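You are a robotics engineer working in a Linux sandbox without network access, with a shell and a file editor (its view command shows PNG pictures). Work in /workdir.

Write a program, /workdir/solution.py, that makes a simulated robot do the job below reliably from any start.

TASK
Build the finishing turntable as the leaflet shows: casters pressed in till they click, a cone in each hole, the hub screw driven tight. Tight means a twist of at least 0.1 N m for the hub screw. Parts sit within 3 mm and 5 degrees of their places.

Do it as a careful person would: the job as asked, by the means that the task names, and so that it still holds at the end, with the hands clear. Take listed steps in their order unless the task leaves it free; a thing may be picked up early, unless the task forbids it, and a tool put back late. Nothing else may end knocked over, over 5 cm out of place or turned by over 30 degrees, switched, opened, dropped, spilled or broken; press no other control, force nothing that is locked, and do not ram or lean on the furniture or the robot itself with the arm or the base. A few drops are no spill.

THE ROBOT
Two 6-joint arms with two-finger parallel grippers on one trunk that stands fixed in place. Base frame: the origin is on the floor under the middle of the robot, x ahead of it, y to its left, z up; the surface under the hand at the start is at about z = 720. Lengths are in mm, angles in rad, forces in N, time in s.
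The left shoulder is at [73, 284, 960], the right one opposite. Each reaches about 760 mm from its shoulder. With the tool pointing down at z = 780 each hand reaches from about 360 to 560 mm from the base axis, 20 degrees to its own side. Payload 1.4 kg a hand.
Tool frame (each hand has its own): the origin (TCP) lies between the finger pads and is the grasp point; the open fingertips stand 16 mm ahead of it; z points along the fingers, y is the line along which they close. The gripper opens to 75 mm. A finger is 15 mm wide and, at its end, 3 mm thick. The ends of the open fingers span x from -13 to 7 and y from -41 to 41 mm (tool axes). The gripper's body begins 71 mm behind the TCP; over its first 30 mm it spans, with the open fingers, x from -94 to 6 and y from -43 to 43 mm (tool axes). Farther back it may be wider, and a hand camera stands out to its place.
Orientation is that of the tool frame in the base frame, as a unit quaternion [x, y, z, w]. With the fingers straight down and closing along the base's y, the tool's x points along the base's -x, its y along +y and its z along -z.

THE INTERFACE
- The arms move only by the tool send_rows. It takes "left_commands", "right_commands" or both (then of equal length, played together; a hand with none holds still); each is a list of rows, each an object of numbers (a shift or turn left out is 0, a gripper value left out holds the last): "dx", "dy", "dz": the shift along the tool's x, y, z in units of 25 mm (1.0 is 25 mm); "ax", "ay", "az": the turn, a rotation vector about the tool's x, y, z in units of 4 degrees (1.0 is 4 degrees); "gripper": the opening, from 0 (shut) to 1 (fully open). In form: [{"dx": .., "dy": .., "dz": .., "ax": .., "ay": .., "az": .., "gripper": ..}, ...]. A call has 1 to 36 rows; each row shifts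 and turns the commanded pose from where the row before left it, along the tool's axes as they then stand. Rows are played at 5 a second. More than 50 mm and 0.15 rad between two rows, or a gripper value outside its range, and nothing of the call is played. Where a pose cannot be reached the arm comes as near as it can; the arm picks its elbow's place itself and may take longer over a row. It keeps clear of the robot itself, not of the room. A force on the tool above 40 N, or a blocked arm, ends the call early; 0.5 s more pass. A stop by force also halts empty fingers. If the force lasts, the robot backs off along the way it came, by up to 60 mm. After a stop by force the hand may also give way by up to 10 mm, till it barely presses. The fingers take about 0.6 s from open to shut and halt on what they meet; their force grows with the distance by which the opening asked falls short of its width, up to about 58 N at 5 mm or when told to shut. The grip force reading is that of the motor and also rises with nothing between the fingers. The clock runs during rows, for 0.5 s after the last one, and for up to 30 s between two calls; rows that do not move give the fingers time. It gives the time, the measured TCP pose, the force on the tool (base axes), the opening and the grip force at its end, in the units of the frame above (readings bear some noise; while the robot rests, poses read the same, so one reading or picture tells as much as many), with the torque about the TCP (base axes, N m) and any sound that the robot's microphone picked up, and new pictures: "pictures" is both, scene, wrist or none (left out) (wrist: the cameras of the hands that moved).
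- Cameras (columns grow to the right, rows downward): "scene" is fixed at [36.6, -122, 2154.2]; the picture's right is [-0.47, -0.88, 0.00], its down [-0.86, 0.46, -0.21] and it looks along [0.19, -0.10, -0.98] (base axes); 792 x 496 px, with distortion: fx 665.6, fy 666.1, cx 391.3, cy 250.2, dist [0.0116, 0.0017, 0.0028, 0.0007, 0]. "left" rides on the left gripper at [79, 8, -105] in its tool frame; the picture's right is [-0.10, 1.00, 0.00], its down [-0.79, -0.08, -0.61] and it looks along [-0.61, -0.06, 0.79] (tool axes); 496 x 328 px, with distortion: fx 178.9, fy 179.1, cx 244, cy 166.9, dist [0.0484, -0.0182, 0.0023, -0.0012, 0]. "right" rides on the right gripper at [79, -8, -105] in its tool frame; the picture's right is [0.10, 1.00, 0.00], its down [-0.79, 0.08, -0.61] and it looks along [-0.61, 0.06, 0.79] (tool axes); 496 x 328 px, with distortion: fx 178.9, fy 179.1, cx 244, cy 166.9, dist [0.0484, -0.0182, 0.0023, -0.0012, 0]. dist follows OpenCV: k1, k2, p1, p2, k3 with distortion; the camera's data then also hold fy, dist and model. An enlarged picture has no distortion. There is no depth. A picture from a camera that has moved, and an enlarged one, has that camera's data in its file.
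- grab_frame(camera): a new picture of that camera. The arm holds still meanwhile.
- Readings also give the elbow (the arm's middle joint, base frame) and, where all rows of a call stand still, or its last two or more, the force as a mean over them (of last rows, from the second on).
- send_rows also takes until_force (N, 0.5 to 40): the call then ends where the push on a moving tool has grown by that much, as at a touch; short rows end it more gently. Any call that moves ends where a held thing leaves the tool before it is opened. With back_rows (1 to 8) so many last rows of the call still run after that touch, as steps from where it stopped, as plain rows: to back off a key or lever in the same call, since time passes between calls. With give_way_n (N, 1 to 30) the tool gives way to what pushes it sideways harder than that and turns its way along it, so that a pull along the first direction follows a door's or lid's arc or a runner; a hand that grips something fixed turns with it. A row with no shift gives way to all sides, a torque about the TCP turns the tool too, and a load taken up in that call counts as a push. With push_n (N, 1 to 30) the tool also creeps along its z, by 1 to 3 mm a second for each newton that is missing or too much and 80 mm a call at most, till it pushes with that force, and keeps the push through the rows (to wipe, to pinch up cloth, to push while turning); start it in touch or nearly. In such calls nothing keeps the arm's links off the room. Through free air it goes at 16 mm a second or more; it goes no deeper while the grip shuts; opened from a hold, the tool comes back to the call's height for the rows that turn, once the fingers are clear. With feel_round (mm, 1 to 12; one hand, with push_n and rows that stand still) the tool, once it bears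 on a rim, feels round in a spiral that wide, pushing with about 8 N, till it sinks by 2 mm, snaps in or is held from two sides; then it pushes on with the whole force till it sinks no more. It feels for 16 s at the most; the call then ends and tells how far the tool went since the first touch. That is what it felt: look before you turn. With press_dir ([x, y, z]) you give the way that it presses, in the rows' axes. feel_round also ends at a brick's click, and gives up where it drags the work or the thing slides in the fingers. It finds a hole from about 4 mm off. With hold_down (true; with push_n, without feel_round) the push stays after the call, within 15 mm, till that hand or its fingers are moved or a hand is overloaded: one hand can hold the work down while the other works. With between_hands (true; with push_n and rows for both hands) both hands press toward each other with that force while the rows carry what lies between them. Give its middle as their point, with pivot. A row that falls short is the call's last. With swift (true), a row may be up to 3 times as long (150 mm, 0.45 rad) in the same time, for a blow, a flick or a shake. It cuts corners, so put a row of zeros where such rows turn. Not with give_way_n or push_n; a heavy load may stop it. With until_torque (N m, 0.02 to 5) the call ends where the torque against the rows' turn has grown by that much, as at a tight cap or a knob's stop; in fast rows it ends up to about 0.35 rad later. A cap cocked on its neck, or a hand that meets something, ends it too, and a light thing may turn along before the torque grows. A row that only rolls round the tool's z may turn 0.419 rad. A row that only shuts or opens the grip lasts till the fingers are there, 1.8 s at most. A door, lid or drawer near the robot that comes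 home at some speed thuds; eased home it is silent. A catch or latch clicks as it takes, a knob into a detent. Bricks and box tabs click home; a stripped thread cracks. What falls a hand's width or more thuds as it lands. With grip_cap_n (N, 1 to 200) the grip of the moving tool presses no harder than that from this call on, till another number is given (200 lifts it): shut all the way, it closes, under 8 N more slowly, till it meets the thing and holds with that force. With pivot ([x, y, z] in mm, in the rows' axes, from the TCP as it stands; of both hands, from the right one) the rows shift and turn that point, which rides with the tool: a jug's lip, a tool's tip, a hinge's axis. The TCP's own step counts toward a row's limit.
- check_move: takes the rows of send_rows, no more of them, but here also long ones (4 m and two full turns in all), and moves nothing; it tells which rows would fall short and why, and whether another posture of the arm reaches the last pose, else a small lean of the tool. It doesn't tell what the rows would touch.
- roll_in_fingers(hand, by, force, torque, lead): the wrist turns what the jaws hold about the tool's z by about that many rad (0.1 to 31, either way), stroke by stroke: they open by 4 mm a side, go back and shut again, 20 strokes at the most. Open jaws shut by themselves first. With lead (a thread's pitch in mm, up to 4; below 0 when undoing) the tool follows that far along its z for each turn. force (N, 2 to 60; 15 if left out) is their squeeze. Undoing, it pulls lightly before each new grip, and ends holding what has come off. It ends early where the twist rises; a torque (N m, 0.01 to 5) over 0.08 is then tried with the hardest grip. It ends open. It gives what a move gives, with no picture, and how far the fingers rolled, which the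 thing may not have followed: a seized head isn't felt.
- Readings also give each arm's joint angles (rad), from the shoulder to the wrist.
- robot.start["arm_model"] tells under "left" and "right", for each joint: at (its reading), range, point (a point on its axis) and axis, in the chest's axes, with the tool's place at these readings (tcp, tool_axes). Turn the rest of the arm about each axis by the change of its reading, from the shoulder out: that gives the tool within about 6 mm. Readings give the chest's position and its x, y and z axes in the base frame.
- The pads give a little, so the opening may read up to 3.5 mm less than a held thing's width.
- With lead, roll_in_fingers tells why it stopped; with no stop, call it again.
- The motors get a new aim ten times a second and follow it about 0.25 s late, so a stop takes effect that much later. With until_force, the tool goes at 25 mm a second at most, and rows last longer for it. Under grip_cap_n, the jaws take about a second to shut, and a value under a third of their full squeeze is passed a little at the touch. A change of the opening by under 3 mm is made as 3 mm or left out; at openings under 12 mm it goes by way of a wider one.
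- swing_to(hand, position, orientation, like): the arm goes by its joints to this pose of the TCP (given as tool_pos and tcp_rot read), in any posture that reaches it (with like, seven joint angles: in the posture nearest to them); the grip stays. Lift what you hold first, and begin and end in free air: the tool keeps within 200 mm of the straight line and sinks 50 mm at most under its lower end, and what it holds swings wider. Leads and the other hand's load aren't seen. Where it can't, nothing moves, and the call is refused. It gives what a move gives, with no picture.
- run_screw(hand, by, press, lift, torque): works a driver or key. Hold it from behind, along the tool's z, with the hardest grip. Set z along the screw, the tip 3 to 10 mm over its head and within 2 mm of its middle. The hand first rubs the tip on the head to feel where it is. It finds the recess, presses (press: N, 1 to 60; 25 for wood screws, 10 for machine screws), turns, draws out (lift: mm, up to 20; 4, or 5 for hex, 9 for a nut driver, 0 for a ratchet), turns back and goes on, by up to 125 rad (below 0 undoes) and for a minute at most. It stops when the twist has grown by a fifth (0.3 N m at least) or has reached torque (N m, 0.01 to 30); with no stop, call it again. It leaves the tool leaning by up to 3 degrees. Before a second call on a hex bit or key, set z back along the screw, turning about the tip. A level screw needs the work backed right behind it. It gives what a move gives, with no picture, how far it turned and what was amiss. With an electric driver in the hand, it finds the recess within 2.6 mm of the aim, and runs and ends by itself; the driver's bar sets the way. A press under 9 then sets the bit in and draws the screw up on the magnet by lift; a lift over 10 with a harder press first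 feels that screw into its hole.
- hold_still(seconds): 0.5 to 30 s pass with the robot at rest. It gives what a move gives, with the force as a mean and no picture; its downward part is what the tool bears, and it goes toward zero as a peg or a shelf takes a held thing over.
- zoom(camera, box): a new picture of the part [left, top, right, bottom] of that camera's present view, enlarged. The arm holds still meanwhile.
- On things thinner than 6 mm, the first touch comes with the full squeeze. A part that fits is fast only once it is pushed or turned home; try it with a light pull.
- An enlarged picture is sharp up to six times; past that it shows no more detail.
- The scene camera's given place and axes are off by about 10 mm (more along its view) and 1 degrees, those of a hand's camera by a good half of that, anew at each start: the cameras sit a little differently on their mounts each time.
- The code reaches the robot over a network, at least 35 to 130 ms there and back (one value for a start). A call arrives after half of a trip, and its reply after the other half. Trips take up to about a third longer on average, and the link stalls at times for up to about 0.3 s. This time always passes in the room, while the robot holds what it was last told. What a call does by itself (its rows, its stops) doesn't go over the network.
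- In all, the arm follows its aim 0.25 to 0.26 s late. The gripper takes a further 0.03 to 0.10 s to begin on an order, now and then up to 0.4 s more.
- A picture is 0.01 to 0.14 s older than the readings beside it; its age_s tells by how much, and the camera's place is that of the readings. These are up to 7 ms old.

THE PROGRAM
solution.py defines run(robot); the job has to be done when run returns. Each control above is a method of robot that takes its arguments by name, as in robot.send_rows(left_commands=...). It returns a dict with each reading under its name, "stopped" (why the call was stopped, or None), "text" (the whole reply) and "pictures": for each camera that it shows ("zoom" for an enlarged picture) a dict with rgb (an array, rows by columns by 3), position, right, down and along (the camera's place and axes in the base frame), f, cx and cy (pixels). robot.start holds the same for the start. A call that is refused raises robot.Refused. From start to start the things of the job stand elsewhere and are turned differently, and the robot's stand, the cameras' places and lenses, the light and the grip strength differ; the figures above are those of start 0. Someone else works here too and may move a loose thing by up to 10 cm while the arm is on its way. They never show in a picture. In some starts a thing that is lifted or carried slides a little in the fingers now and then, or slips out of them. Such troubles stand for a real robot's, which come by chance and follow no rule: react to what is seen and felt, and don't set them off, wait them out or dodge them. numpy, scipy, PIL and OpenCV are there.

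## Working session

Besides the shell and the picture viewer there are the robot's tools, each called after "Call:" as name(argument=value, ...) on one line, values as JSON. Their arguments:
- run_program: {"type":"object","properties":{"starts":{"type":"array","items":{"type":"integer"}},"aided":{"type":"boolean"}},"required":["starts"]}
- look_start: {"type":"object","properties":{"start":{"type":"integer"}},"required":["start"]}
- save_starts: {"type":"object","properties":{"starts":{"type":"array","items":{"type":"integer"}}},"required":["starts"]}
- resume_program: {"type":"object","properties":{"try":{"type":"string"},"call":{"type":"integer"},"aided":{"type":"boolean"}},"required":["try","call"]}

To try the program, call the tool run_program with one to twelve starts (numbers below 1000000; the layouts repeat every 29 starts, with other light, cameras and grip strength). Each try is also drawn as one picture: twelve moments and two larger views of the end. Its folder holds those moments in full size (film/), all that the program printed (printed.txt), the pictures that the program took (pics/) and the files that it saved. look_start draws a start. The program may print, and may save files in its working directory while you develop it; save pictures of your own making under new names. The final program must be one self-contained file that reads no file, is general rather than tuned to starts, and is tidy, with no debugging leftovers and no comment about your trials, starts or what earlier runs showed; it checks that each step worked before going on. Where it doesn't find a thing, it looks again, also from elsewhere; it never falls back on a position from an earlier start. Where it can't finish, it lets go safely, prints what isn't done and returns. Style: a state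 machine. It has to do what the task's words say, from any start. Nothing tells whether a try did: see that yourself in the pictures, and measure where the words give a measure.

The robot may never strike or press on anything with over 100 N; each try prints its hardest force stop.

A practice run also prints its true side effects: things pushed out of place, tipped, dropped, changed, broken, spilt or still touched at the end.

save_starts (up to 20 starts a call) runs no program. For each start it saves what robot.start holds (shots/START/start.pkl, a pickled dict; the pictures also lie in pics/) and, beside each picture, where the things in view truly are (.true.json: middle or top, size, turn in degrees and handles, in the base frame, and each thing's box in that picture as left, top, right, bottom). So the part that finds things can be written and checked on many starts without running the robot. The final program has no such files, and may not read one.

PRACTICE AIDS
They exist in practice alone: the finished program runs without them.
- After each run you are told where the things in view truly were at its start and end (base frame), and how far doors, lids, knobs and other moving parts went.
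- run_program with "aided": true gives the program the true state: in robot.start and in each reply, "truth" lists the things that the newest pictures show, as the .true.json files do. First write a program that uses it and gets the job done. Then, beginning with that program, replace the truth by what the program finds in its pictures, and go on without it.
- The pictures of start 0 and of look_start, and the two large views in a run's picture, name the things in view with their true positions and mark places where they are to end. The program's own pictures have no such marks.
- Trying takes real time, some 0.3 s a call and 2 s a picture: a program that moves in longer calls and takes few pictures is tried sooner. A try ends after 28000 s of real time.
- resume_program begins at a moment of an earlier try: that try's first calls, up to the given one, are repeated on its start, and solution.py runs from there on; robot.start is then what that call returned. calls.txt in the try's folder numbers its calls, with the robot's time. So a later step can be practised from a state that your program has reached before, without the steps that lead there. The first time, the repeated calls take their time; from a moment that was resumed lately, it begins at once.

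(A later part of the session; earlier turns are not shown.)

```bash
cd /workdir && cat src/i_parts.py t41.py
```

```text
# ---------------------------------------------------------------- finding the small parts

class Evidence:
    """What one view says for and against a part at each pixel (in per cent), given the fixtures."""

    ODD = DARK + 1

    def __init__(self, view, scene):
        self.view = view
        plates = [thing for thing in scene.fixtures.values() if isinstance(thing.shape, Plate)]
        maps = view.colours([thing.hulls()[:1] for thing in plates])
        self.floor = np.full(view.rgb.shape[:2], TABLE, np.int16)
        for z in np.r_[np.arange(TABLE + 3, 800, 3), np.arange(800, min(view.eye[2] - 20, scene.ground.max()), 10)]:
            self.floor[FINE.seen_from(view, scene.ground, z) >= z] = z
        plain = np.maximum(maps[..., BARE], maps[..., WOOD] * (1 - maps[..., STEEL]) * (1 - maps[..., YELLOW]))
        self.votes = np.dstack([200 * maps[..., :self.ODD] - 100, 30 - 40 * plain]).astype(np.int8)
        self.free = view.clear.copy()
        self.free[:2], self.free[-2:], self.free[:, :2], self.free[:, -2:] = 0, 0, 0, 0
        for thing in scene.fixtures.values():
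            self.explain(thing.hulls()[1:] if thing in plates else thing.hulls(), 2.0)
        for thing in scene.fitted:
            self.explain(thing.hulls())

    def explain(self, hulls, margin=1.0):
        """Pixels within these outlines no longer speak for or against another part."""
        for hull in hulls:
            scale = self.view.scale(hull.mean(0))
            if scale < 50:
                self.free[cv2.dilate(self.view.paint(self.view.blank(), [hull]), disc(margin * scale)) > 0] = 0

    def sees(self, point, slack=0.0):
        uv = self.view.project(point)
        return bool(self.view.scale(point) < 50 and (uv > -slack).all() and (uv < self.view.size + slack).all())

    def worth(self, point):
        """How well this view shows a point."""
        row, column = self.view.index(self.view.project(point))
        shown = self.sees(point, -15 * self.view.scale(point)) and self.view.clear[row, column] and self.floor[row, column] < point[2] + 5
        return self.view.scale(point) * unit(self.view.eye - point)[2] * (1.0 if shown else 0.3)

    def weigh(self, solid, poses):
        """The area (mm2) that speaks for each of many poses less that against it, and the area that tells."""
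        view = self.view
        eyes = carry(inverse(poses), view.eye[None])[:, 0]
        back = unit(eyes - solid.middle)
        facing = back @ solid.normals.T
        local = carry(inverse(view.pose) @ poses, solid.points)
        uv = local[..., :2] * (view.focal / np.maximum(local[..., 2:], 1)) + view.centre
        row, column = view.index(uv)
        height = poses[:, 2, :3] @ solid.points.T + poses[:, 2, 3:]
        weight = np.maximum(facing, 0) * solid.areas_seen(eyes) * self.free[row, column] * (height > self.floor[row, column] - 2)
        votes = self.votes[row, column, solid.colours] / 100
        if solid.metal:
            mirrored = 2 * facing * (poses[:, 2, :3] @ solid.normals.T) - (poses[:, 2, :3] * back).sum(1)[:, None]
            dim, odd = (mirrored < 0.2) & (solid.colours != DARK), self.votes[row, column, self.ODD] / 100
            votes = np.where(dim, np.maximum(odd, 0.5 * votes) / 0.4, np.maximum(votes, 2 * odd - 0.9))
            weight = weight * np.where(dim, 0.4, 1)
        return (weight * votes).sum(-1), weight.sum(-1)

    def seeds(self, colour):
        """Points on the ground under unexplained patches of a colour."""
        patches = ((self.votes[..., colour] > -20) & (self.free > 0)).astype(np.uint8)
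        patches = cv2.morphologyEx(patches, cv2.MORPH_CLOSE, disc(1))
        count, labels, stats, middles = cv2.connectedComponentsWithStats(patches)
        for label in range(1, count):
            pixels = np.argwhere(labels == label)[:, ::-1] if stats[label, 4] >= 6 else None
            if pixels is None:
                continue
            points = self.view.at_height(pixels, self.floor[labels == label][:, None] + 12)
            area = len(pixels) / self.view.scale(points.mean(0)) ** 2
            if 20 < area < 3500:
                cells = np.unique(np.rint((points - points.mean(0))[:, :2] / 30), axis=0, return_inverse=True)[1].ravel()
                for cell in np.nonzero(np.bincount(cells) > len(points) * min(150 / area, 0.3))[0]:
                    yield points[cells == cell].mean(0)

    def halo(self, thing):
        """The share of a part's surroundings that has the part's colour too."""
        scale = self.view.scale(thing.middle)
        inside = self.view.paint(self.view.blank(), thing.hulls())
        around = (cv2.dilate(inside, disc(6 * scale)) > cv2.dilate(inside, disc(2.5 * scale))) & (self.free > 0)
        return (self.votes[..., thing.shape.colour][around] > 0).sum(), around.sum()


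class Guess(Thing):
    """A part's likeliest pose near a point. Its gain is the area that speaks for it, edges included,
    and its agreement that area's share of the whole."""

    RESTING, PROPPED = spread_matrix((0.3, 0.3, 15), (3, 3, 1)), spread_matrix(12, 3)

    def __init__(self, solid, seed, eye, scene, evidence):
        evidence = sorted((e for e in evidence if e.sees(seed, 10)), key=lambda e: -e.worth(seed))
        self.shape, self.scene, self.evidence, self.gain, self.agreement = solid, scene, evidence[:4], 0.0, 0.0
        level = np.ptp(scene.ground_at(seed + np.r_[ring(solid.extent / 2, 0, 12), ring(0.8 * solid.extent, 0, 20)])) < 2
        tilts = solid.rests if level else sorted({*solid.rests, *range(20, 180, 28)})
        turns = np.concatenate([grid([0] if tilt % 180 == 0 else range(0, 360, 30), [tilt]) for tilt in tilts])
        holes = scene.holes()
        starts = [np.array([*hole, 0, 0]) for hole in holes[length(holes - seed[:2]) < 25]]
        starts += [self.centred(seed, eye, 0, 0, [[0, 0, solid.height]])]
        spots = np.array([self.centred(seed, eye, *turned, solid.bulk) for turned in turns] + starts)
        gains = self.rate(scene.dropped(solid, spots))[0]
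        if gains.max() > 0:
            order = [k for k in np.argsort(-gains) if (gains[spots[:, 3] == spots[k, 3]] > gains[k]).sum() < 3]
            chosen = {*order[:6], *np.nonzero(spots[:, 3] % 180 == 0)[0]}
            self.gain, self.pose, self.edge_gain = max((self.polish(spots[k], level) for k in chosen), key=lambda trial: trial[0])
            self.review()

    def centred(self, seed, eye, heading, tilt, mark):
        """The spot at which a part so turned has a mark (in its own axes) on the line from the eye to the seed."""
        pose = self.scene.dropped(self.shape, np.array([[*seed[:2], heading, tilt]]))[0]
        mark, middle = carry(pose, np.r_[mark, self.shape.middle])
        return np.r_[(seed + (eye - seed) * (mark - seed)[2] / (eye - seed)[2] + middle - mark)[:2], heading, tilt]

    def rate(self, poses):
        gain, area, total = np.zeros(len(poses)), np.zeros(len(poses)), 1e-9
        for evidence in self.evidence:
            weight = min(evidence.view.scale(place(poses[0])), 3.0)
            more, seen = evidence.weigh(self.shape, poses)
            gain, area, total = gain + weight * more, area + weight * seen, total + weight
        resting = abs(tilt_of(poses)[:, None] - self.shape.rests).min(1) < 2
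        return (gain - np.where(resting, 0, 0.06) * area) / total, area / total

    def polish(self, spot, level):
        """Improve a spot by colour and then by edges; gives the gain, the pose and the edges' part of the gain."""
        moves = np.r_[np.zeros((1, 4)), np.diag([1, 1, 4, 0 if level else 3]), np.diag([-1, -1, -4, 0 if level else -3])]
        for size in (4, 4, 4, 2, 2, 2, 1, 1, 1):
            gains = self.rate(self.scene.dropped(self.shape, spot + size * moves))[0]
            spot = spot + size * moves[gains.argmax()]
        prior = self.RESTING if spot[3] in self.shape.rests else self.PROPPED
        fit = fit_pose(self.shape, self.scene.dropped(self.shape, spot[None])[0], [e.view for e in self.evidence[:2]], prior,
                       (2.5, 1.5, 1.0))
        edge_gain = 5 * fit.count * (fit.support - 0.35)
        return self.rate(fit.pose[None])[0][0] + edge_gain, fit.pose, edge_gain

    def review(self):
        (gain,), (area,) = self.rate(self.pose[None])
        alike, around = np.sum([evidence.halo(self) for evidence in self.evidence] + [(0, 1)], 0)
        self.gain = gain + min(self.edge_gain, max(gain, 0)) - area * 1.5 * max(alike / around - 0.1, 0)
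        self.agreement = self.gain / (area + 0.015 * self.shape.areas.sum())


def relocate(scene, part, view, span=9.0):
    """Fit a part anew in a view that may show it some millimetres off. Gives its pose, or None if
    neither colour nor edges bear it out; a part that is mostly hidden keeps its pose."""
    evidence, solid = Evidence(view, scene), part.shape
    across = np.linspace(-span, span, 15)
    offsets = grid(across, across, [0]) @ view.pose[:3, :3].T
    poses = shift(*offsets.T) @ part.pose
    gain, area = evidence.weigh(solid, poses)
    whole = solid.areas.sum() / 4
    merit = gain / whole + edge_score(solid.edges(view, part.pose), poses, view, 1.0) - 0.1 * (length(offsets) / span) ** 2
    if np.median(area) < 0.25 * whole:
        return part.pose
    fit = fit_pose(solid, poses[merit.argmax()], [view], spread_matrix((1, 1, 8), (3, 3, 1.5)), (1.8, 1.2, 0.8, 0.6), part.pose)
    (gain,), (area,) = evidence.weigh(solid, fit.pose[None])
    return fit.pose if area < 0.3 * whole or gain > -0.2 * area or fit.support > 0.4 else None


def find_parts(scene, evidence, wanted, near, radius):
    """The parts that best explain the views, at most so many of each kind as wanted."""
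    guesses, found = [], []
    for colour in {solid.colour for solid in wanted}:
        seeds = []
        for seed, eye in ((seed, e.view.eye) for e in evidence for seed in e.seeds(colour)):
            if length((seed - near)[:2]) < radius and not scene.crowded[COARSE.index(seed)] \
                    and all(length((seed - other)[:2]) > 9 for other in seeds):
                seeds.append(seed)
                guesses += [Guess(solid, seed, eye, scene, evidence) for solid in wanted if solid.colour == colour]
    while True:
        guesses = [guess for guess in guesses
                   if guess.agreement > 0.15 and wanted[guess.shape] > sum(part.shape is guess.shape for part in found)]
        if not guesses:
            return found
        best = max(guesses, key=lambda guess: guess.gain * guess.agreement)
        found.append(best)
        for one in best.evidence:
            one.explain(best.hulls())
        guesses = [guess for guess in guesses if best.distance(guess.middle[None])[0] > 3]
        for guess in guesses:
            if length(guess.middle - best.middle) < 80:
                guess.review()
exec(open('snap.py').read())
import re
from t35 import calls
# re-run every EXAMINE of some runs and compare with the truth
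def cases(run):
    S=list(snapshots(run)); C=dict(calls(run)); V=[v for v in views(run,60,9999) if v.tag=='EXAMINE']
    for s,nx in zip(S,S[1:]):
        vs=[v for v in V if s[0]<v.n<=nx[0]]
        if s[2]=='EXAMINE' and vs: yield s,vs,C[vs[-1].n][2].get('truth') or []
if __name__=='__main__':
  ims=[]; tot=bad=0
  for run in sys.argv[1].split(','):
    run=run if '_' in run else '030_start'+run; off=None
    for s,vs,T in cases(run):
        job=restore(s[3],FakeRobot()); part=job.part; sc=job.scene
        if off is None: off=place(sc.fixtures[BASE].pose)[:2]-next(t for n,c in calls(run) for t in c[2].get('truth') or [] if t['name']=='turntable base')['centre'][:2]
        if part.shape is PLATTER or len(sys.argv)>2 and not re.search(sys.argv[2],part.shape.name): continue
        if len(vs)==1 and not os.environ.get('ALL') or part.middle[2]>770: continue
        for v in vs: job.cell.calibration.locate(v)
        T=[t for t in T if NAMES.get(t['name']) is part.shape and length(t['centre'][:2]+off-part.middle[:2])<35]
        found=[g for g in find_parts(sc,[Evidence(v,sc) for v in vs],job.wanted,part.middle,60) if g.shape is part.shape]
        g=min(found,key=lambda g:length(g.middle-part.middle),default=None); tot+=1
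        if part.shape is SCREW: print(run,s[0],'screw',g and '%.2f'%g.agreement); continue
        t=min(T,key=lambda t:length(t['centre'][:2]+off-(g or part).middle[:2]),default=None)
        fold=lambda x:min(x,180-x) if part.shape is SLEEVE else x
        ok=(t is None and (g is None or length(g.middle-part.middle)>30)) or (t and g and abs(fold(tilt_of(g.pose))-fold(t['tilt']))<8 and g.agreement>.3)
        if not ok:
            bad+=1; print(run,s[0],part.shape.name,g and 't%.0f a%.2f'%(tilt_of(g.pose),g.agreement),t and (t['centre'],t['tilt']))
            for v in vs: v.tag=run[9:]; ims.append(cv2.resize(draw(v,found),(392,260)))
  print(tot,bad); ims=ims[:25]
  while len(ims)%5: ims.append(ims[0]*0)
  if ims: cv2.imwrite('view/a.png',np.vstack([np.hstack(ims[i:i+5]) for i in range(0,len(ims),5)]))
```

```bash
cd /workdir && sed -n 205,262p src/c_view.py; sed -n 1,36p src/d_shapes.py; cat src/e_calibration.py src/h_scene.py
```

```text
def edge_score(edges, poses, view, gap_mm):
    """For each of many poses, how well the edges part different colours; hidden points count as fair."""
    world, uv, normal = edges.seen(view, poses)
    across = normal * np.maximum(gap_mm * view.scale(world), 1.0)[..., None]
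    strength = edge_strength(sample(view.smooth, uv - across), sample(view.smooth, uv + across), edges.contrast)
    return np.where(view.open_at(uv), np.tanh(strength / 0.2), 0.3).mean(-1)


class Fit:
    """A fitted pose, the information (6 x 6) that the pictures gave, the share of the shape's edge
    points that were in sight, their number to a view, and the share of them that met an edge."""

    def __init__(self, pose, information=np.zeros((6, 6)), in_sight=0.0, count=0, support=0.0):
        self.pose, self.information, self.in_sight, self.count, self.support = pose, information, in_sight, count, support


def spread_matrix(degrees, mm, axes=None):
    """Inverse covariance of a pose step with the given spreads, along the given axes."""
    weights = np.diag(1 / np.r_[np.radians(np.broadcast_to(degrees, 3)), np.broadcast_to(mm, 3)] ** 2)
    frame = np.kron(np.eye(2), np.eye(3) if axes is None else axes)
    return frame @ weights @ frame.T


def fit_pose(shape, start, views, prior, reaches=(3.0, 2.0, 1.2, 0.8), anchor=None):
    """Fit a shape's edges in the views, searching as far as the reaches (mm) in turn.
    The prior is an inverse covariance about the anchor pose (or the start)."""
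    T, anchor = start, start if anchor is None else anchor
    for reach_mm in reaches:
        rows, gaps, weights, widths, shares = [], [], [], [], []
        for view in views:
            edges = shape.edges(view, T)
            world, uv, normal = edges.seen(view, T)
            keep = view.open_at(uv)
            shares.append(keep.mean())
            if keep.sum() < 5:
                continue
            world, uv, normal = world[keep], uv[keep], normal[keep]
            scale = view.scale(world)
            reach = float(np.clip(reach_mm * np.median(scale), 1.5, 30))
            gap, strength = find_edges(view, uv, normal, edges.contrast[keep], reach)
            lateral = np.c_[normal, -(normal * (uv - view.centre)).sum(1) / view.focal]
            push = lateral @ view.pose[:3, :3].T * scale[:, None]
            noise = np.hypot(0.5, 0.15 * scale)
            rows.append(np.c_[np.cross(world - place(T), push), push] / noise[:, None])
            gaps.append(gap / noise)
            weights.append(np.tanh(strength / 0.07) ** 2)
            widths.append(np.maximum(0.35 * reach / noise, 1.0))
        if not rows:
            return Fit(T)
        J, gap, weight, width = (np.concatenate(v) for v in (rows, gaps, weights, widths))
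        step, pull = np.zeros(6), step_between(T, anchor)
        for slack in (2.0, 1.4, 1.0, 1.0):
            trust = 0.3 * weight / (1 + ((gap - J @ step) / (width * slack)) ** 2) ** 2
            information = J.T @ (J * trust[:, None])
            step = np.linalg.solve(information + prior, J.T @ (trust * gap) + prior @ pull)
        T = nudged(T, step)
    support = float(np.mean(weight * np.exp(-0.5 * ((gap - J @ step) / 1.3) ** 2)))
    return Fit(T, information, max(shares), len(gap) / len(rows), support)
# ---------------------------------------------------------------- shapes of the kit and the hand

TABLE = 720.0


def box_distance(points, low, high):
    outside = np.maximum(np.asarray(low) - points, points - np.asarray(high))
    return length(np.maximum(outside, 0)) + np.minimum(outside.max(-1), 0)


def pillar_distance(points, x, y, radius, low, high):
    flat = np.stack([np.hypot(points[..., 0] - x, points[..., 1] - y), points[..., 2]], -1)
    return box_distance(flat, (-1e3, low), (radius, high))


class Plate:
    """A flat wooden part with holes; its origin is the middle of its underside.
    Pillars and screw heads on it are given as x, y, radius and height of the top."""

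    def __init__(self, name, half, thickness, holes, hole_radius, pillars=()):
        self.name, self.half, self.thickness, self.pillars = name, half, thickness, pillars
        self.holes, self.hole_radius = np.array(holes, float).reshape(-1, 2), hole_radius
        self.turns = 6 if len(half) == 1 else 2
        if len(half) == 1:
            self.rim = ring(half[0], thickness, 40)
            self.outline = Edges.circle(half[0], thickness, 90, contrast=-1)
        else:
            self.rim = np.array([[a * half[0], b * half[1], thickness] for a, b in ((1, 1), (-1, 1), (-1, -1), (1, -1))])
            self.outline = Edges.join([Edges.line(a, b, unit((a + b) * [1, 1, 0]), 20, -1)
                                       for a, b in zip(self.rim, np.roll(self.rim, -1, 0))])
        self.all_edges = Edges.join([self.outline] + [Edges.circle(hole_radius, thickness, 16, hole, 1)
                                                      for hole in self.holes])
        self.extent, self.middle = length(self.rim).max() + 10, np.array([[0, 0, thickness / 2]])
        self.spheres = np.c_[ring(half[0] - thickness / 2, thickness / 2, 36), np.full(36, thickness / 2)]

    def hole(self, index):
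# ---------------------------------------------------------------- calibration of the arms

def gravity_torques(points, axes, tool):
    """Torque (N m) of the links' weight about each joint."""
    hand = points[..., 4, :] + 70 * tool[..., :3, 2]
    middles = [(points[..., k, :] + points[..., k + 1, :]) / 2 for k in (1, 2, 3)] + [points[..., 4, :], hand]
    torques = np.zeros(points.shape[:-1])
    for last, (middle, mass) in enumerate(zip(middles, (1.47, 0.98, 0.47, 0.4, 0.6)), 2):
        moment = np.cross(middle[..., None, :] - points[..., :last, :], [0, 0, -9.81e-3 * mass])
        torques[..., :last] += (moment * axes[..., :last, :]).sum(-1)
    return torques


class Calibration:
    """Where the hands and their cameras truly are, learnt from pictures of the wooden plates.

    Per arm: joint offsets, sag under gravity, gear play, the stand's tilt and shift, and the
    camera's turn and shift on its mount. Each resting place of a plate is solved for as well."""

    MEAN = np.r_[np.zeros(6), 0, .0007, .001, .01, .015, 0, -.003, -.002, -.0005, -.001, -.001, -.001,
                 0, -.01, 0, np.zeros(9)]
    SPREAD = np.r_[.012, .012, .012, .06, .03, .05, 1e-6, .001, .002, .007, .012, 1e-6, np.full(6, .0008),
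                   .007, .006, 1e-6, 12, 6, 8, np.full(3, .008), np.full(3, 8.0)]
    SIZE = len(MEAN)
    JOINT_NOISE = 0.0007

    def __init__(self, mounts):
        self.nominal = mounts
        self.values = {hand: self.MEAN.copy() for hand in SIDES}
        self.fingers = {}
        self.spots, self.sightings, self.latest = [], [], {}

    def mount(self, hand):
        return nudged(self.nominal[hand], self.values[hand][24:])

    def tool_in_camera(self, hand):
        T = inverse(self.mount(hand))
        return placed(T, self.fingers.get(hand, place(T)))

    def find_fingers(self, hand, views):
        """Measure where the fingers are in front of their camera; tells whether their edges were found."""
        views = [view.alone() for view in views]
        start = inverse(self.mount(hand))
        across = np.arange(-14, 14.1, 1.4)
        offsets = grid(across, across, [0.0]) + np.arange(-28, 28.1, 4)[:, None, None] * unit(place(start))
        poses = shift(*offsets.reshape(-1, 3).T) @ start
        scores = sum(edge_score(FINGERS.edges(view, start), poses, view, 1.2) for view in views)
        fit = fit_pose(FINGERS, poses[scores.argmax()], views, spread_matrix(0.3, 8), (2.0, 1.2, 0.8, 0.5), start)
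        if fit.support > 0.55:
            self.fingers[hand] = place(fit.pose)
        return fit.support > 0.55

    def frames(self, hand, q, play):
        value, side = self.values[hand], SIDES[hand]
        torques = gravity_torques(*joint_frames(side, q))
        points, axes, flange = joint_frames(side, q + value[:6] + value[6:12] * torques + value[12:18] * play)
        stand = nudged(shift(*shoulder(side)), value[18:24]) @ shift(*-shoulder(side))
        return carry(stand, points), axes @ stand[:3, :3].T, stand @ flange, torques

    def camera(self, hand, q, play):
        return self.frames(hand, q, play)[2] @ self.mount(hand)

    def tool(self, hand, q, play=0.0):
        return self.camera(hand, q, play) @ self.tool_in_camera(hand)

    def joints(self, hand, T, rounds=4):
        """The joint readings at which the tool truly has the pose(s) T."""
        side = SIDES[hand]
        q = joints_for(side, T)
        for _ in range(rounds):
            q = joints_for(side, T @ inverse(self.tool(hand, q)) @ forward(side, q))
        return q

    def slack(self, hand):
        """How much farther the joints must be read to have moved, owing to their play."""
        return -self.values[hand][12:18]

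    def locate(self, view):
        view.pose = self.camera(view.hand, view.q, view.play)
        view.tool = view.pose @ self.tool_in_camera(view.hand)
        margin = 1.0 if view.hand in self.fingers else 4.0
        view.clear = 1 - view.paint(view.blank(), FINGERS.hulls(view.tool, view.opening, margin))

    def add(self, view, plate, fit):
        """Note a sighting of a plate that lies on the table."""
        if plate not in self.latest:
            self.latest[plate] = len(self.spots)
            self.spots.append(fit.pose)
        spot = self.spots[self.latest[plate]]
        pose, frame = plate.turned_like(fit.pose, spot), np.kron(np.eye(2), view.pose[:3, :3])
        if length(step_between(spot, pose)[:3]) < 0.8:
            self.sightings.append([view.hand, view.q, view.play, self.latest[plate], inverse(view.pose) @ pose,
                                   frame.T @ fit.information @ frame])

    def split_moved(self):
        """Give a plate a new resting place if its sightings jump at some time; tells whether one did."""
        for plate, spot in self.latest.items():
            own = [s for s in self.sightings if s[3] == spot]
            poses = np.array([self.camera(*s[:3]) @ s[4] for s in own])
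            jumps = length(np.diff(place(poses), axis=0))
            if len(own) > 1 and jumps.max() > 14:
                self.latest[plate] = len(self.spots)
                self.spots.append(poses[-1])
                for sighting in own[jumps.argmax() + 1:]:
                    sighting[3] = self.latest[plate]
                return True
        return False

    def _arm_equations(self, hand, start):
        sightings = [s for s in self.sightings if s[0] == hand]
        if not sightings:
            return
        plays = np.array([s[2] for s in sightings])
        frames = zip(*self.frames(hand, np.array([s[1] for s in sightings]), plays))
        mount = self.mount(hand)
        for (_, _, play, spot, seen, information), (points, axes, flange, torques) in zip(sightings, frames):
            camera = flange @ mount
            implied = camera @ seen

            def turning(about, through):
                return np.c_[about, np.cross(about, place(implied) - through)].T

            def moving(along):
                return np.r_[np.zeros((3, 3)), along]

            joints, R = turning(axes, points), flange[:3, :3]
            J = np.c_[joints, joints * torques, joints * play, turning(np.eye(3), points[0]), moving(np.eye(3)),
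                      turning(R.T, place(camera)), moving(R), -np.eye(6)]
            frame = np.kron(np.eye(2), camera[:3, :3])
            information = frame @ information @ frame.T
            noise = self.JOINT_NOISE ** 2 * joints @ joints.T + np.diag([1e-6] * 3 + [0.04] * 3)
            weight = information @ np.linalg.inv(np.eye(6) + noise @ information)
            gap = step_between(self.spots[spot], implied)
            yield np.r_[start:start + self.SIZE, 2 * self.SIZE + 6 * spot + np.arange(6)], J, weight, gap

    def solve(self):
        count = 2 * self.SIZE + 6 * len(self.spots)
        for strictness in (0, 0, 0.01, 0.1, 1, 1):
            H, g = np.zeros((count, count)), np.zeros(count)

            def add(columns, J, weight, gap):
                H[np.ix_(columns, columns)] += J.T @ weight @ J
                g[columns] -= J.T @ weight @ gap

            for start, hand in zip((0, self.SIZE), SIDES):
                own = start + np.arange(self.SIZE)
                add(own, np.eye(self.SIZE), np.diag(self.SPREAD ** -2), self.values[hand] - self.MEAN)
                if hand in self.fingers:
                    tcp = carry(self.mount(hand), self.fingers[hand][None])[0]
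                    J = np.c_[np.cross(np.eye(3), tcp - place(self.mount(hand))).T, np.eye(3)]
                    add(own[24:], J, np.eye(3) / 0.8 ** 2, tcp)
                for columns, J, weight, gap in self._arm_equations(hand, start):
                    add(columns, J, weight / (1 + gap @ weight @ gap / 15 * strictness), gap)
            for spot, pose in enumerate(self.spots):
                gap = np.r_[np.cross([0, 0, 1], pose[:3, 2]), 0, 0, pose[2, 3] - TABLE]
                add(2 * self.SIZE + 6 * spot + np.arange(6), np.eye(6), spread_matrix((0.03, 0.03, 90), (300, 300, 0.1)), gap)
            step = np.linalg.solve(H, g)
            for start, hand in zip((0, self.SIZE), SIDES):
                self.values[hand] += step[start:start + self.SIZE]
            self.spots = [nudged(pose, s) for pose, s in zip(self.spots, step[2 * self.SIZE:].reshape(-1, 6))]
        if self.split_moved():
            self.solve()
# ---------------------------------------------------------------- what lies where

class Thing:
    """A shape at a pose; the agreement tells how well the pictures bore it out."""

    def __init__(self, shape, pose, agreement=1.0):
        self.shape, self.pose, self.agreement = shape, pose, agreement

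    @property
    def middle(self):
        return carry(self.pose, self.shape.middle)[0]

    def hulls(self):
        return self.shape.hulls(self.pose)

    def distance(self, points):
        return self.shape.distance(carry(inverse(self.pose), points))


class Seat(Thing):
    """A part's place on a plate. Its foot lies at a point of the plate's axes, and meets the rim of its
    hole that much higher (entry); so much of the seated part is out of sight (buried)."""

    def __init__(self, scene, shape, plate, foot, entry, buried=0.0):
        self.scene, self.shape, self.plate, self.foot, self.entry, self.buried = scene, shape, plate, foot, entry, buried

    @property
    def pose(self):
        return self.scene.fixtures[self.plate].pose @ shift(*self.foot)

    @property
    def mouth(self):
        """The part's pose as it meets the rim."""
        return self.pose @ shift(z=self.entry)

    def edges(self, view, T):
        edges = self.shape.edges(view, T)
        return edges[edges.points[:, 2] > self.buried - 0.1]

    def is_filled(self, views):
        """Whether views, placed in this seat's axes, show the part in its place."""
        fit = fit_pose(self, np.eye(4), views, spread_matrix(4, 3), (4.0, 2.5, 1.5, 1.0, 0.6))
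        offset = length(carry(fit.pose, self.shape.middle) - self.shape.middle)[0]
        coloured = self.shape is not CONE or max(cone_votes(view, fit.pose) for view in views) > 0.3
        return coloured and offset < 2.8 and tilt_of(fit.pose) < 6 and fit.support > 0.35


class Laden:
    """A plate with parts in its seats. All of them hide edges, and cones add their outlines."""

    def __init__(self, plate, seats):
        self.plate, self.seats = plate, seats

    def edges(self, view, T):
        hidden, parts = view.blank(), []

        def shown(edges, outside=0.0):
            _, uv, normal = edges.seen(view, T)
            return edges[hidden[view.index(uv + outside * normal)] == 0]

        standing = [(seat.shape.hulls(T @ shift(*seat.foot))[0], seat) for seat in self.seats]
        standing += [(hull, None) for hull in self.plate.hulls(T)[1:]]
        for hull, seat in sorted(standing, key=lambda pair: length(pair[0].mean(0) - view.eye)):
            if view.scale(hull).max() < 50:
                view.paint(hidden, [hull])
                if seat and seat.shape is CONE:
                    parts.append(shown(seat.edges(view, T @ shift(*seat.foot)).shifted(seat.foot), 2.0))
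        return Edges.join(parts + [shown(self.plate.all_edges)])


class Raster:
    """A square grid over the table; rows run along x and columns along y."""

    LOW, HIGH = np.array([100.0, -880.0]), np.array([900.0, 720.0])

    def __init__(self, cell):
        self.cell = cell
        self.shape = tuple(((self.HIGH - self.LOW) / cell).astype(int))

    def points(self, z):
        return grid(*[low + self.cell * np.arange(n) for low, n in zip(self.LOW, self.shape)], [z]).reshape(self.shape + (3,))

    def index(self, points):
        cells = np.clip(np.rint((points[..., :2] - self.LOW) / self.cell), 0, np.array(self.shape) - 1).astype(int)
        return cells[..., 0], cells[..., 1]

    def fill(self, image, points, value):
        corners = np.rint((points[:, 1::-1] - self.LOW[::-1]) / self.cell * 8).astype(np.int32)
        return cv2.fillConvexPoly(image, cv2.convexHull(corners), float(value), shift=3)

    def seen_from(self, view, image, z):
        """The image, laid out level at height z, as the view's camera would see it."""
        axes = np.array([[0, self.cell, self.LOW[0]], [self.cell, 0, self.LOW[1]], [0, 0, z]]) - np.outer(view.eye, [0, 0, 1])
        lens = np.array([[view.focal, 0, view.centre[0]], [0, view.focal, view.centre[1]], [0, 0, 1]])
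        return cv2.warpPerspective(image, lens @ view.pose[:3, :3].T @ axes, view.rgb.shape[1::-1], flags=cv2.INTER_NEAREST)


FINE, COARSE = Raster(1.0), Raster(4.0)


def disc(radius):
    return cv2.getStructuringElement(cv2.MORPH_ELLIPSE, (2 * int(round(radius)) + 1,) * 2)


def from_above(views, z, colour):
    """For each cell of the coarse raster at height z: how well it is seen, and the vote for a colour."""
    points = COARSE.points(z)
    seen, votes = np.zeros(COARSE.shape), np.zeros(COARSE.shape)
    for view in views:
        uv, scale = view.project(points), view.scale(points)
        weight = view.open_at(uv) * (scale < 50) * np.minimum(scale, 1.5) * unit(view.eye - points)[..., 2] ** 4
        seen += weight
        votes += weight * sample(view.colours()[..., colour].copy(), uv)
    return seen, votes / np.maximum(seen, 1e-9)


class Scene:
    """The wooden things and the driver (fixtures), the loose parts, and the parts already fitted."""

    SHELF, SHOULDER = ((-200, -600, 826), (184, 600, 915)), (60, 300, 60, 826, 1010)

    def __init__(self):
        self.fixtures, self.loose, self.fitted, self.arms = {}, [], [], {}
        self.ground = np.full(FINE.shape, TABLE, np.float32)
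        self.crowded, self.clutter = np.zeros(COARSE.shape, bool), np.full(COARSE.shape, TABLE)
        self.littered, self.wall = self.crowded, Raster.LOW[1]

    def distance(self, points, skip=()):
        """How far points are from everything but the things to skip; exact only up to 50 mm."""
        nearest = np.minimum.reduce([points[..., 2] - self.clutter[COARSE.index(points)], points[..., 1] - self.wall,
                                     box_distance(points, *self.SHELF), pillar_distance(abs(points), *self.SHOULDER)])
        low, high = points.reshape(-1, 3).min(0), points.reshape(-1, 3).max(0)
        for thing in [*self.fixtures.values(), *self.loose, *self.fitted, *self.arms.values()]:
            middle, reach = thing.middle, thing.shape.extent + 50
            if thing not in skip and box_distance(middle, low, high) < reach:
                close = ((points - middle) ** 2).sum(-1) < reach ** 2
                nearest[close] = np.minimum(nearest[close], thing.distance(points[close]))
        return nearest

    def set_fixture(self, shape, pose):
        self.fixtures.setdefault(shape, Thing(shape, pose)).pose = pose
        self.lay_ground()

    def remove(self, thing):
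        self.loose = [part for part in self.loose if part is not thing]
        self.fixtures.pop(thing.shape, None)
        self.lay_ground()

    def lay_ground(self):
        """Lay out the heights at which parts can rest."""
        self.ground[:] = TABLE
        for thing in sorted(self.fixtures.values(), key=lambda thing: thing.middle[2]):
            thing.shape.emboss(self.ground, thing.pose)

    def covered(self, things, margin):
        """The cells of the coarse raster that lie under these things or within a margin of them."""
        mask = np.zeros(COARSE.shape, np.uint8)
        for hull in (hull for thing in things for hull in thing.hulls()):
            COARSE.fill(mask, hull, 1)
        return cv2.dilate(mask, disc(margin / COARSE.cell)) > 0

    def map_clutter(self, views):
        """Mark as crowded all that is neither table nor kit: the floor, the wall, the leaflet and other kits.
        The deeper in such a patch, the taller it may be. Mark as littered all that isn't bare table."""
        littered = (from_above(views, TABLE + 8, BARE)[1] < 0.6) & ~self.covered(self.fixtures.values(), 16)
        self.littered = cv2.morphologyEx(littered.astype(np.uint8), cv2.MORPH_OPEN, np.ones((2, 2))) > 0
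        seen, brown = from_above(views, TABLE + 5, BROWN)
        foreign = (((brown < 0.35) | (seen < 0.01)) & ~self.covered(self.fixtures.values(), 12)).astype(np.uint8)
        broad = cv2.morphologyEx(foreign, cv2.MORPH_OPEN, disc(6))
        self.crowded = cv2.morphologyEx(broad, cv2.MORPH_CLOSE, disc(10)) > 0
        self.crowded &= ~self.covered(self.fixtures.values(), 12)
        near, far = COARSE.index(np.array([[290, 0], [560, 0]]))[0]
        standing = self.crowded.astype(np.uint8)
        standing[:near] = standing[near]
        depth = COARSE.cell * cv2.distanceTransform(standing, cv2.DIST_L2, 5)
        self.clutter = TABLE + np.minimum(45 * cv2.dilate(standing, disc(1)) + 2 * depth, 300)
        self.wall = COARSE.LOW[1] + COARSE.cell * np.median(standing[near:far].argmin(1)) - 20

    def has_room_near(self, point):
        return not self.crowded[COARSE.index(point + ring(70, 0, 8))].all()

    def free_spots(self, part, near, count):
        """Roomy spots on the table for a part, well spread, and the nearer to a point the better."""
        others = [thing for thing in [*self.fixtures.values(), *self.loose] if thing is not part]
        taken = self.crowded | self.covered(others, 0) | self.littered & ~self.covered([part], 12)
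        room = COARSE.cell * cv2.distanceTransform((~taken).astype(np.uint8), cv2.DIST_L2, 5)
        points = COARSE.points(TABLE)
        spare = room - part.shape.extent
        fit = (spare > 0) & (points[..., 0] > 270) & (points[..., 0] < 600) & (abs(points[..., 1]) < 560)
        points, merit = points[fit], (np.minimum(spare, 60) - 0.08 * length(points - near))[fit]
        spots = []
        while len(points) and len(spots) < count:
            spots.append(points[merit.argmax(), :2])
            apart = length(points[:, :2] - spots[-1]) > 90
            points, merit = points[apart], merit[apart]
        return np.array(spots).reshape(-1, 2)

    def ground_at(self, points):
        return self.ground[FINE.index(points)]

    def dropped(self, solid, spots):
        """Poses of a part let down onto the ground; a spot is its middle's x and y, its heading and its tilt."""
        poses = leaning(np.c_[spots[:, :2], np.zeros(len(spots))], spots[:, 2], spots[:, 3]) @ shift(z=-solid.height / 2)
        skin = carry(poses, solid.skin)
        poses[:, 2, 3] += (self.ground_at(skin) - skin[..., 2]).max(1)
        return poses

    def holes(self):
        plates = [thing for thing in self.fixtures.values() if isinstance(thing.shape, Plate)]
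        spots = [carry(t.pose, np.array([(x, y, 0) for x, y, *_ in [*t.shape.holes, *t.shape.pillars]])) for t in plates]
        return np.concatenate(spots + [np.zeros((0, 3))])[:, :2]
```

```bash
cd /workdir && cat src/g_arm.py src/j_pilot.py
```

```text
# ---------------------------------------------------------------- moving an arm

class Trouble(Exception):
    """A step didn't work out; the text says what was seen or felt."""


class NoWay(Trouble):
    """A move wasn't begun, as there is no way for it."""


def read_pose(reply, hand):
    T = placed(np.eye(4), reply[f"{hand}_tool_pos"])
    T[:3, :3] = Rotation.from_quat(reply[f"{hand}_tcp_rot"]).as_matrix()
    return T


def row_between(A, B):
    """The row that takes the commanded pose from A to B."""
    step = step_between(np.eye(4), inverse(A) @ B)
    return dict(zip(("ax", "ay", "az", "dx", "dy", "dz"), np.r_[np.degrees(step[:3]) / 4, step[3:] / 25].tolist()))


def eased(span):
    """Fractions of a move that starts and ends gently; span is its length in full-speed rows."""
    count = int(np.ceil(max(1.5 * span, 2.2 * np.sqrt(span), 1)))
    return (1 - np.cos(np.pi * np.arange(1, count + 1) / count)) / 2


def straight(A, B, pace=40.0):
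    """Poses, one to a row, on the straight way from A to B."""
    step = step_between(A, B)
    return np.array([nudged(A, part * step) for part in eased(max(length(step[3:]) / pace, length(step[:3]) / 0.12))])


class Arm:
    """One arm. Friction leaves each joint short of its order by a lag, and a force on the tool bends
    the soft joints; the orders make up for both."""

    LEAST_LAG = np.array([0.008, 0.0055, 0.008, 0.011, 0.013, 0.0125])
    LAG_BY_TORQUE = np.array([0, 0.0018, 0.0012, 0.0045, 0.010, 0])
    DROOP = np.array([0, 0.00055, 0.0002, 0, 0, 0])
    STIFFNESS = np.array([100.0, 100.0, 115.0, 13.0, 13.0, 13.0])
    FULL_OPENING = 75.0
    LIFT, STEERING = 1, [1, 3, 4]

    def __init__(self, robot, hand, calibration):
        self.robot, self.hand, self.side, self.calibration = robot, hand, SIDES[hand], calibration
        self.lens = robot.start["pictures"][hand]
        self.held, self.sounds = None, []
        self.read(robot.start)
        self.order, self.anchored = self.q, False

    def read(self, reply):
        self.reply = reply
        self.q = np.delete(reply[f"{self.hand}_joint angles"], 2)
        self.opening = reply[f"{self.hand}_grip_width"]
        self.sounds += [reply["heard"]] if reply.get("heard") else []

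    def jacobian(self, q, point):
        """How a point (tool axes) turns and shifts with each joint, one joint to a row."""
        points, axes, tool = joint_frames(self.side, q)
        return np.concatenate([axes, np.cross(axes, carry(tool, np.array([point], float)) - points)], -1)

    def torques(self, q, force, point):
        """Joint torques (N m) that exert a force (base axes) at a point (tool axes)."""
        return 1e-3 * self.jacobian(q, point)[..., 3:] @ force

    def bearing(self, q):
        """Joint torques that bear the held thing."""
        return self.torques(q, [0, 0, self.held.shape.weight], self.held.middle) if self.held else np.zeros(6)

    def strain(self, q):
        """How far the orders must lie from the joints to hold them still, and by how much friction makes them lag."""
        weight, bearing = gravity_torques(*joint_frames(self.side, q)), self.bearing(q)
        return bearing / self.STIFFNESS - self.DROOP * weight, self.LEAST_LAG + self.LAG_BY_TORQUE * abs(weight - bearing)

    def sag(self, q):
        return -self.calibration.values[self.hand][6:12] * self.bearing(q)

    def play(self, q):
        return np.tanh((self.order - q - self.strain(q)[0]) / 0.004)

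    def tool(self, q, play=0.0):
        return self.calibration.tool(self.hand, q + self.sag(q), play)

    @property
    def pose(self):
        return self.tool(self.q, self.play(self.q))

    def joints(self, T):
        q = self.calibration.joints(self.hand, T)
        return q - self.sag(q)

    def swing(self, q):
        T = forward(self.side, q)
        self.read(self.robot.swing_to(hand=self.hand, position=place(T).tolist(), like=np.insert(q, 2, 0).tolist(),
                                      orientation=Rotation.from_matrix(T[:3, :3]).as_quat().tolist()))
        self.order, self.anchored = q, True

    def reorder(self, order):
        """Give a nearby order outright. Rows only shift the last command, which strays from the orders
        after a stop and when the arm is nearly straight."""
        try:
            self.swing(np.clip(order, JOINT_LOW, JOINT_HIGH))
        except self.robot.Refused:
            self.anchored = True
            self.send([order] * 2)

    def anchor(self):
        if not self.anchored:
            self.reorder(self.order)

    def rows(self, orders):
        rows, last = [], self.order
        for order in orders:
            step = step_between(forward(self.side, last), forward(self.side, order))
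            count = int(max(length(step[3:]) / 47, length(step[:3]) / 0.143)) + 1
            poses = forward(self.side, np.linspace(last, order, count + 1))
            rows += [row_between(A, B) for A, B in zip(poses, poses[1:])]
            last = order
        return rows

    def send(self, orders, opening=None):
        """Play joint orders, one to a row."""
        orders = np.clip(orders, JOINT_LOW, JOINT_HIGH)
        rows = self.rows(orders)
        if opening is not None:
            rows[0]["gripper"] = float(np.clip(opening / self.FULL_OPENING, 0, 1))
        for first in range(0, len(rows), 36):
            self.read(self.robot.send_rows(**{f"{self.hand}_commands": rows[first:first + 36]}))
            reasons = [value for key, value in self.reply.items() if value and (key == "stopped" or "out of reach" in key)]
            if reasons:
                self.order, self.anchored = self.q + self.strain(self.q)[0], False
                raise Trouble(f"the {self.hand} arm was stopped: {reasons[0]}")
        self.order = orders[-1]

    def orders_along(self, path):
        """Orders that take the joints truly along a path of joint angles."""
        slack, first = self.calibration.slack(self.hand), self.strain(self.q)[0]
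        held, order, orders = self.q - slack * self.play(self.q), self.order - first, []
        for q, strain, lag in zip(path, *self.strain(np.array(path))):
            moving, sense = abs(q - held) > 0.0006, np.sign(q - held)
            if not orders:
                orders.append(np.where(moving, held + 0.8 * (lag + slack) * sense, order) + first)
            order, held = np.where(moving, q + (lag + slack) * sense, order), np.where(moving, q, held)
            orders.append(order + strain)
        return orders

    def follow(self, path, opening=None, still=2):
        self.anchor()
        orders = self.orders_along(path)
        self.send(orders + orders[-1:] * still, opening)

    def move(self, T, pace=40.0, opening=None, still=2):
        poses = straight(self.pose, T, pace)
        path = self.joints(poses).clip(JOINT_LOW, JOINT_HIGH)
        if length(place(self.tool(path)) - place(poses)).max() > 5:
            raise NoWay(f"the {self.hand} arm doesn't reach far enough")
        self.follow(path, opening, still)

    def rest(self, rows=1, opening=None):
        self.anchor()
        self.send([self.order] * rows, opening)

    def relax(self):
        """Take the strain out of the joints where they stand."""
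        self.reorder(self.q + self.strain(self.q)[0])

    def creep(self, step, rows=1, share=1.0):
        """Move some joints by a small step, allowing for a share of their lag, or for as much as they are
        already taut. The other joints are eased, so that friction holds them."""
        self.anchor()
        strain, lag = self.strain(self.q)
        gap, sense = self.order - self.q - strain, np.sign(step)
        taut = sense * (gap * sense).clip(share * lag, 2.2 * lag) + self.calibration.slack(self.hand) * (sense - self.play(self.q))
        start = self.q + strain + np.where(sense == 0, gap.clip(-0.5 * lag, 0.5 * lag), taut)
        self.send(start + np.outer(np.r_[np.linspace(0, 1, rows + 1)[rows < 2:], 1, 1], step))

    def steer(self, target, point, tolerances, rounds=5):
        """Bring a point of the tool to a target by the shoulder's lift and two joints of the wrist,
        till the share of each is within its tolerance (mm)."""
        for _ in range(rounds):
            J, step = self.jacobian(self.q, point)[self.STEERING, 3:], np.zeros(6)
            needed = np.linalg.solve(J @ J.T + 100 * np.eye(3), J @ (target - place(self.pose @ shift(*point))))
            step[self.STEERING] = np.where(abs(needed) * length(J) > tolerances, needed.clip(-0.04, 0.04), 0)
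            if not step.any():
                break
            self.creep(step, share=0.7)

    def sinking(self, point):
        """The way that a point of the tool goes for each mm that the shoulder alone sinks it, and the shoulder's turn for that."""
        way = self.jacobian(self.q, point)[self.LIFT, 3:]
        return way / -way[2], 1 / -way[2]

    def sink(self, point, depth, beyond=0.0, rows=4):
        """Lower a point of the tool by the shoulder alone, which keeps truly to its arc, and turn it that much (rad) beyond."""
        self.creep(np.eye(6)[self.LIFT] * (self.sinking(point)[1] * depth + beyond), rows)

    def press(self, force, point, seconds=1.0):
        """Push with a force (base axes) at a point of the tool that already bears on something."""
        strain = self.torques(self.q, np.array(force, float), point) / self.STIFFNESS
        self.send(self.order + np.outer(np.r_[eased(5 * seconds / 1.5), 1], strain))

    def look(self, target, radius):
        """An enlarged picture of the surroundings of a point."""
        camera = self.pose @ inverse(self.calibration.tool_in_camera(self.hand))
        local = carry(inverse(camera), np.array([target], float))[0]
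        size = np.array(self.lens["rgb"].shape[1::-1])
        half = np.clip(self.lens["f"] * radius / local[2], size[1] / 12, size[1] / 2) * size / size[1]
        middle = np.clip(local[:2] / local[2] * self.lens["f"] + [self.lens["cx"], self.lens["cy"]], half, size - half)
        return self.picture(np.r_[middle - half, middle + half])

    def picture(self, box):
        picture = self.robot.zoom(camera=self.hand, box=[float(edge) for edge in box])["pictures"]["zoom"]
        shown = picture_pose(picture) @ inverse(self.calibration.nominal[self.hand])
        q = self.q if length(place(shown) - place(forward(self.side, self.q))) < 1.5 else joints_for(self.side, shown)
        view = View(picture, self.hand, q + self.sag(q), self.play(q), self.opening)
        self.calibration.locate(view)
        return view
# ---------------------------------------------------------------- finding ways for an arm

class Pilot(Arm):
    """An arm that keeps clear of what the scene holds, and passes above any small part, known or not."""

    LOWEST_WAY = 835

    def __init__(self, robot, hand, calibration, scene):
        super().__init__(robot, hand, calibration)
        self.scene, self.shunned, self.baffled = scene, [], 0
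        self.parked = joints_for(self.side, hand_pose([300, 370 * self.side, 1060], 0, 20))

    def forearm(self, q):
        points = joint_frames(self.side, q)[0]
        return points[..., 3:4, :] + (points[..., 2:3, :] - points[..., 3:4, :]) * np.linspace(0, 1, 6)[:, None]

    def note_place(self, q):
        """Enter this arm in the scene at these joint angles, for the other one to keep clear of."""
        hand = np.array([[-12, 0, -15, 50], [-44, 0, -80, 85], [-44, 0, -170, 50], [80, 0, -115, 35]], float)
        spheres = [np.c_[carry(self.tool(q), hand[:, :3]), hand[:, 3]], np.c_[self.forearm(q), np.full(6, 50)]]
        if self.held:
            spheres.append(np.c_[carry(self.tool(q) @ self.held.pose, self.held.shape.spheres[:, :3]), self.held.shape.spheres[:, 3]])
        self.scene.arms[self.hand] = Thing(Balls(np.concatenate(spheres)), np.eye(4))

    def gaps(self, q, opening, skip=(), held=None):
        """How far each piece of the hand, the forearm and a held thing is from anything else, at joint angles (n x 6)."""
        spheres, skip = FINGERS.spheres(opening), [*skip, self.scene.arms.get(self.hand)]
        spheres[:, 3] += 0.04 * (FINGERS.TIP - spheres[:, 2])
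        if held:
            spheres = np.r_[spheres, np.c_[carry(held.pose, held.shape.spheres[:, :3]), held.shape.spheres[:, 3]]]
        hand = self.scene.distance(carry(self.tool(q), spheres[:, :3]), skip) - spheres[:, 3]
        return np.c_[hand, self.scene.distance(self.forearm(q), skip) - 45]

    def clearance(self, q, opening, held=None):
        return self.gaps(q, opening, held=held).min(-1)

    def reaches(self, T, room=0.06):
        """Joint angles for poses, and which of them are truly within reach."""
        q = self.joints(T)
        return q, (joint_room(q) > room) & (length(place(self.tool(q)) - place(T)) < 1.0)

    def between(self, a, b):
        step = step_between(forward(self.side, a), forward(self.side, b))
        span = max(length(step[3:]) / 42, length(step[:3]) / 0.125, abs(b - a).max() / 0.125)
        return a + eased(span)[:, None] * (b - a)

    def awkwardness(self, q):
        """The cost of joint angles near their ends, with a nearly straight elbow or a twisted wrist, or like some
        at which things went wrong."""
        return (12 * np.maximum(0.3 - joint_room(q), 0) + 50 * np.maximum(0.95 - q[:, 2], 0) ** 2 + 0.3 * q[:, 5] ** 2
                + 2 * (q[:, 4] - np.pi / 2) ** 2 + self.dislike(q))

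    def dislike(self, q):
        return sum(8 * np.exp(-(length(q - other) / 0.35) ** 2) for other in self.shunned)

    def escapes(self, q, height, pace=40.0):
        """Paths from joint angles to a pose that much higher: straight up, drawn in or out, or a little way up
        and then by the joints."""
        T = self.tool(q)
        inward = unit((shoulder(self.side) - place(T)) * [1, 1, 0])
        for drift in (0 * inward, 0.3 * inward, [0.3, 0, 0], 0.7 * inward, [0.7, 0, -0.2], inward - [0, 0, 0.3]):
            path, fine = self.reaches(straight(T, shift(*height * (drift + np.array([0, 0, 1]))) @ T, pace), 0.0)
            if fine.all():
                yield path
        path, fine = self.reaches(straight(T, raised(T, min(height, 30)), 20), 0.0)
        first = np.r_[[q], path[np.cumprod(fine) > 0]]
        ends = [first[-1] - 0.9 * np.eye(6)[self.LIFT]] + [np.r_[q[0] + aside, self.parked[1:5], q[5]] for aside in (0, 0.4, -0.4)]
        for end in ends:
            way = np.linspace(first[-1], end, 25)
            gained = place(self.tool(way))[:, 2] - T[2, 3]
            yield np.r_[first, self.between(first[-1], way[np.minimum(gained, height).argmax()])]

    def route(self, goal, opening):
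        """The lowest way to the goal's joint angles that keeps clear, and by how much it does."""
        ends = np.array([self.q, goal])
        tight, spots = self.clearance(ends, opening, self.held), place(self.tool(ends))

        def spare(path):
            dense = np.concatenate([path, (path[1:] + path[:-1]) / 2])
            gone = length(place(self.tool(dense))[:, None] - spots)
            needed = np.minimum((np.minimum(tight, 30) - 3 + 0.2 * np.maximum(gone - 25, 0)).min(1), 25)
            return (self.clearance(dense, opening, self.held) - needed).min()

        def first_clear(paths):
            best = None
            for path in paths:
                trial = path, spare(path)
                best = trial if best is None or trial[1] > best[1] else best
                if best[1] >= 0:
                    break
            return best

        def by_level(level):
            up, down = (first_clear(self.escapes(q, level - z))[0] if level > z + 10 else np.array([q])
                        for q, z in zip(ends, spots[:, 2]))
            return np.concatenate([up[len(up) < 2:], self.between(up[-1], down[-1]), down[-2::-1], [goal]])

        nearby = length((spots[1] - spots[0])[:2]) < 25 and abs(goal - self.q).max() < 0.5
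        return first_clear(by_level(level) for level in [0] * int(nearby) + [*range(self.LOWEST_WAY, 1200, 45)])

    def travel(self, goal, opening=None, daring=1):
        """Go round all obstacles to the goal's joint angles."""
        path, spare = self.route(goal, max(self.opening, opening or 0))
        if spare < -15 * daring:
            self.shunned.append(goal)
            self.baffled += 1
            raise NoWay(f"the {self.hand} arm has no clear way")
        self.baffled = 0
        self.follow(path, opening)
        if path[:, 2].min() < 1.0:
            self.reorder(self.order)

    def park(self):
        if abs(self.q - self.parked).max() > 0.1:
            self.travel(self.parked, daring=1 + self.baffled / 2)

    def viewpoints(self, target, distance, slant=25.0, unlike=(), apart=40.0, margin=25.0, skip=()):
        """Joint angles, the best first, to see a point from about that far and at that slant from the
        vertical, if possible from another direction than the views that it should be unlike."""
        bearing = np.degrees(np.arctan2(*(target - shoulder(self.side))[1::-1]))
        yaw, pitch, stretch = grid(bearing + np.arange(-100, 101, 20), np.arange(-25, 66, 10), [1, 1.3, 1.7, 2.3]).T
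        T = hand_pose(np.zeros(3), yaw, pitch)
        camera = place(inverse(self.calibration.tool_in_camera(self.hand)))
        sight = T[:, :3, :3] @ [-0.26, 0, 0.966]
        T = placed(T, target - sight * distance * stretch[:, None] - T[:, :3, :3] @ camera)
        q, fine = self.reaches(T)
        cost = (abs(np.degrees(np.arccos(np.minimum(-sight[:, 2], 1))) - slant) / 15 + 2.5 * np.log(stretch)
                + 0.4 * abs(q - self.q).max(1) + 2 * np.maximum(0.9 - q[:, 2], 0))
        for view in unlike:
            cost += np.maximum(apart - np.degrees(np.arccos(np.clip(sight @ unit(target - view.eye), -1, 1))), 0) / 7
        refused = []
        for k in (k for k in np.argsort(cost) if fine[k]):
            line = target - sight[k] * np.arange(35, distance * stretch[k] - 20, 12)[:, None]
            if all(length(q[k] - other) > 0.4 for other in refused) \
                    and self.scene.distance(line, [*skip, self.scene.arms.get(self.hand)]).min() > 8 \
                    and self.clearance(q[k:k + 1], self.opening, held=self.held)[0] > margin:
                yield q[k]
                refused.append(q[k])

    def look(self, target, radius):
        """An enlarged picture in which what the hand holds is masked."""
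        view = super().look(target, radius)
        return view.without(self.held.shape.hulls(view.tool @ self.held.pose)) if self.held else view
```

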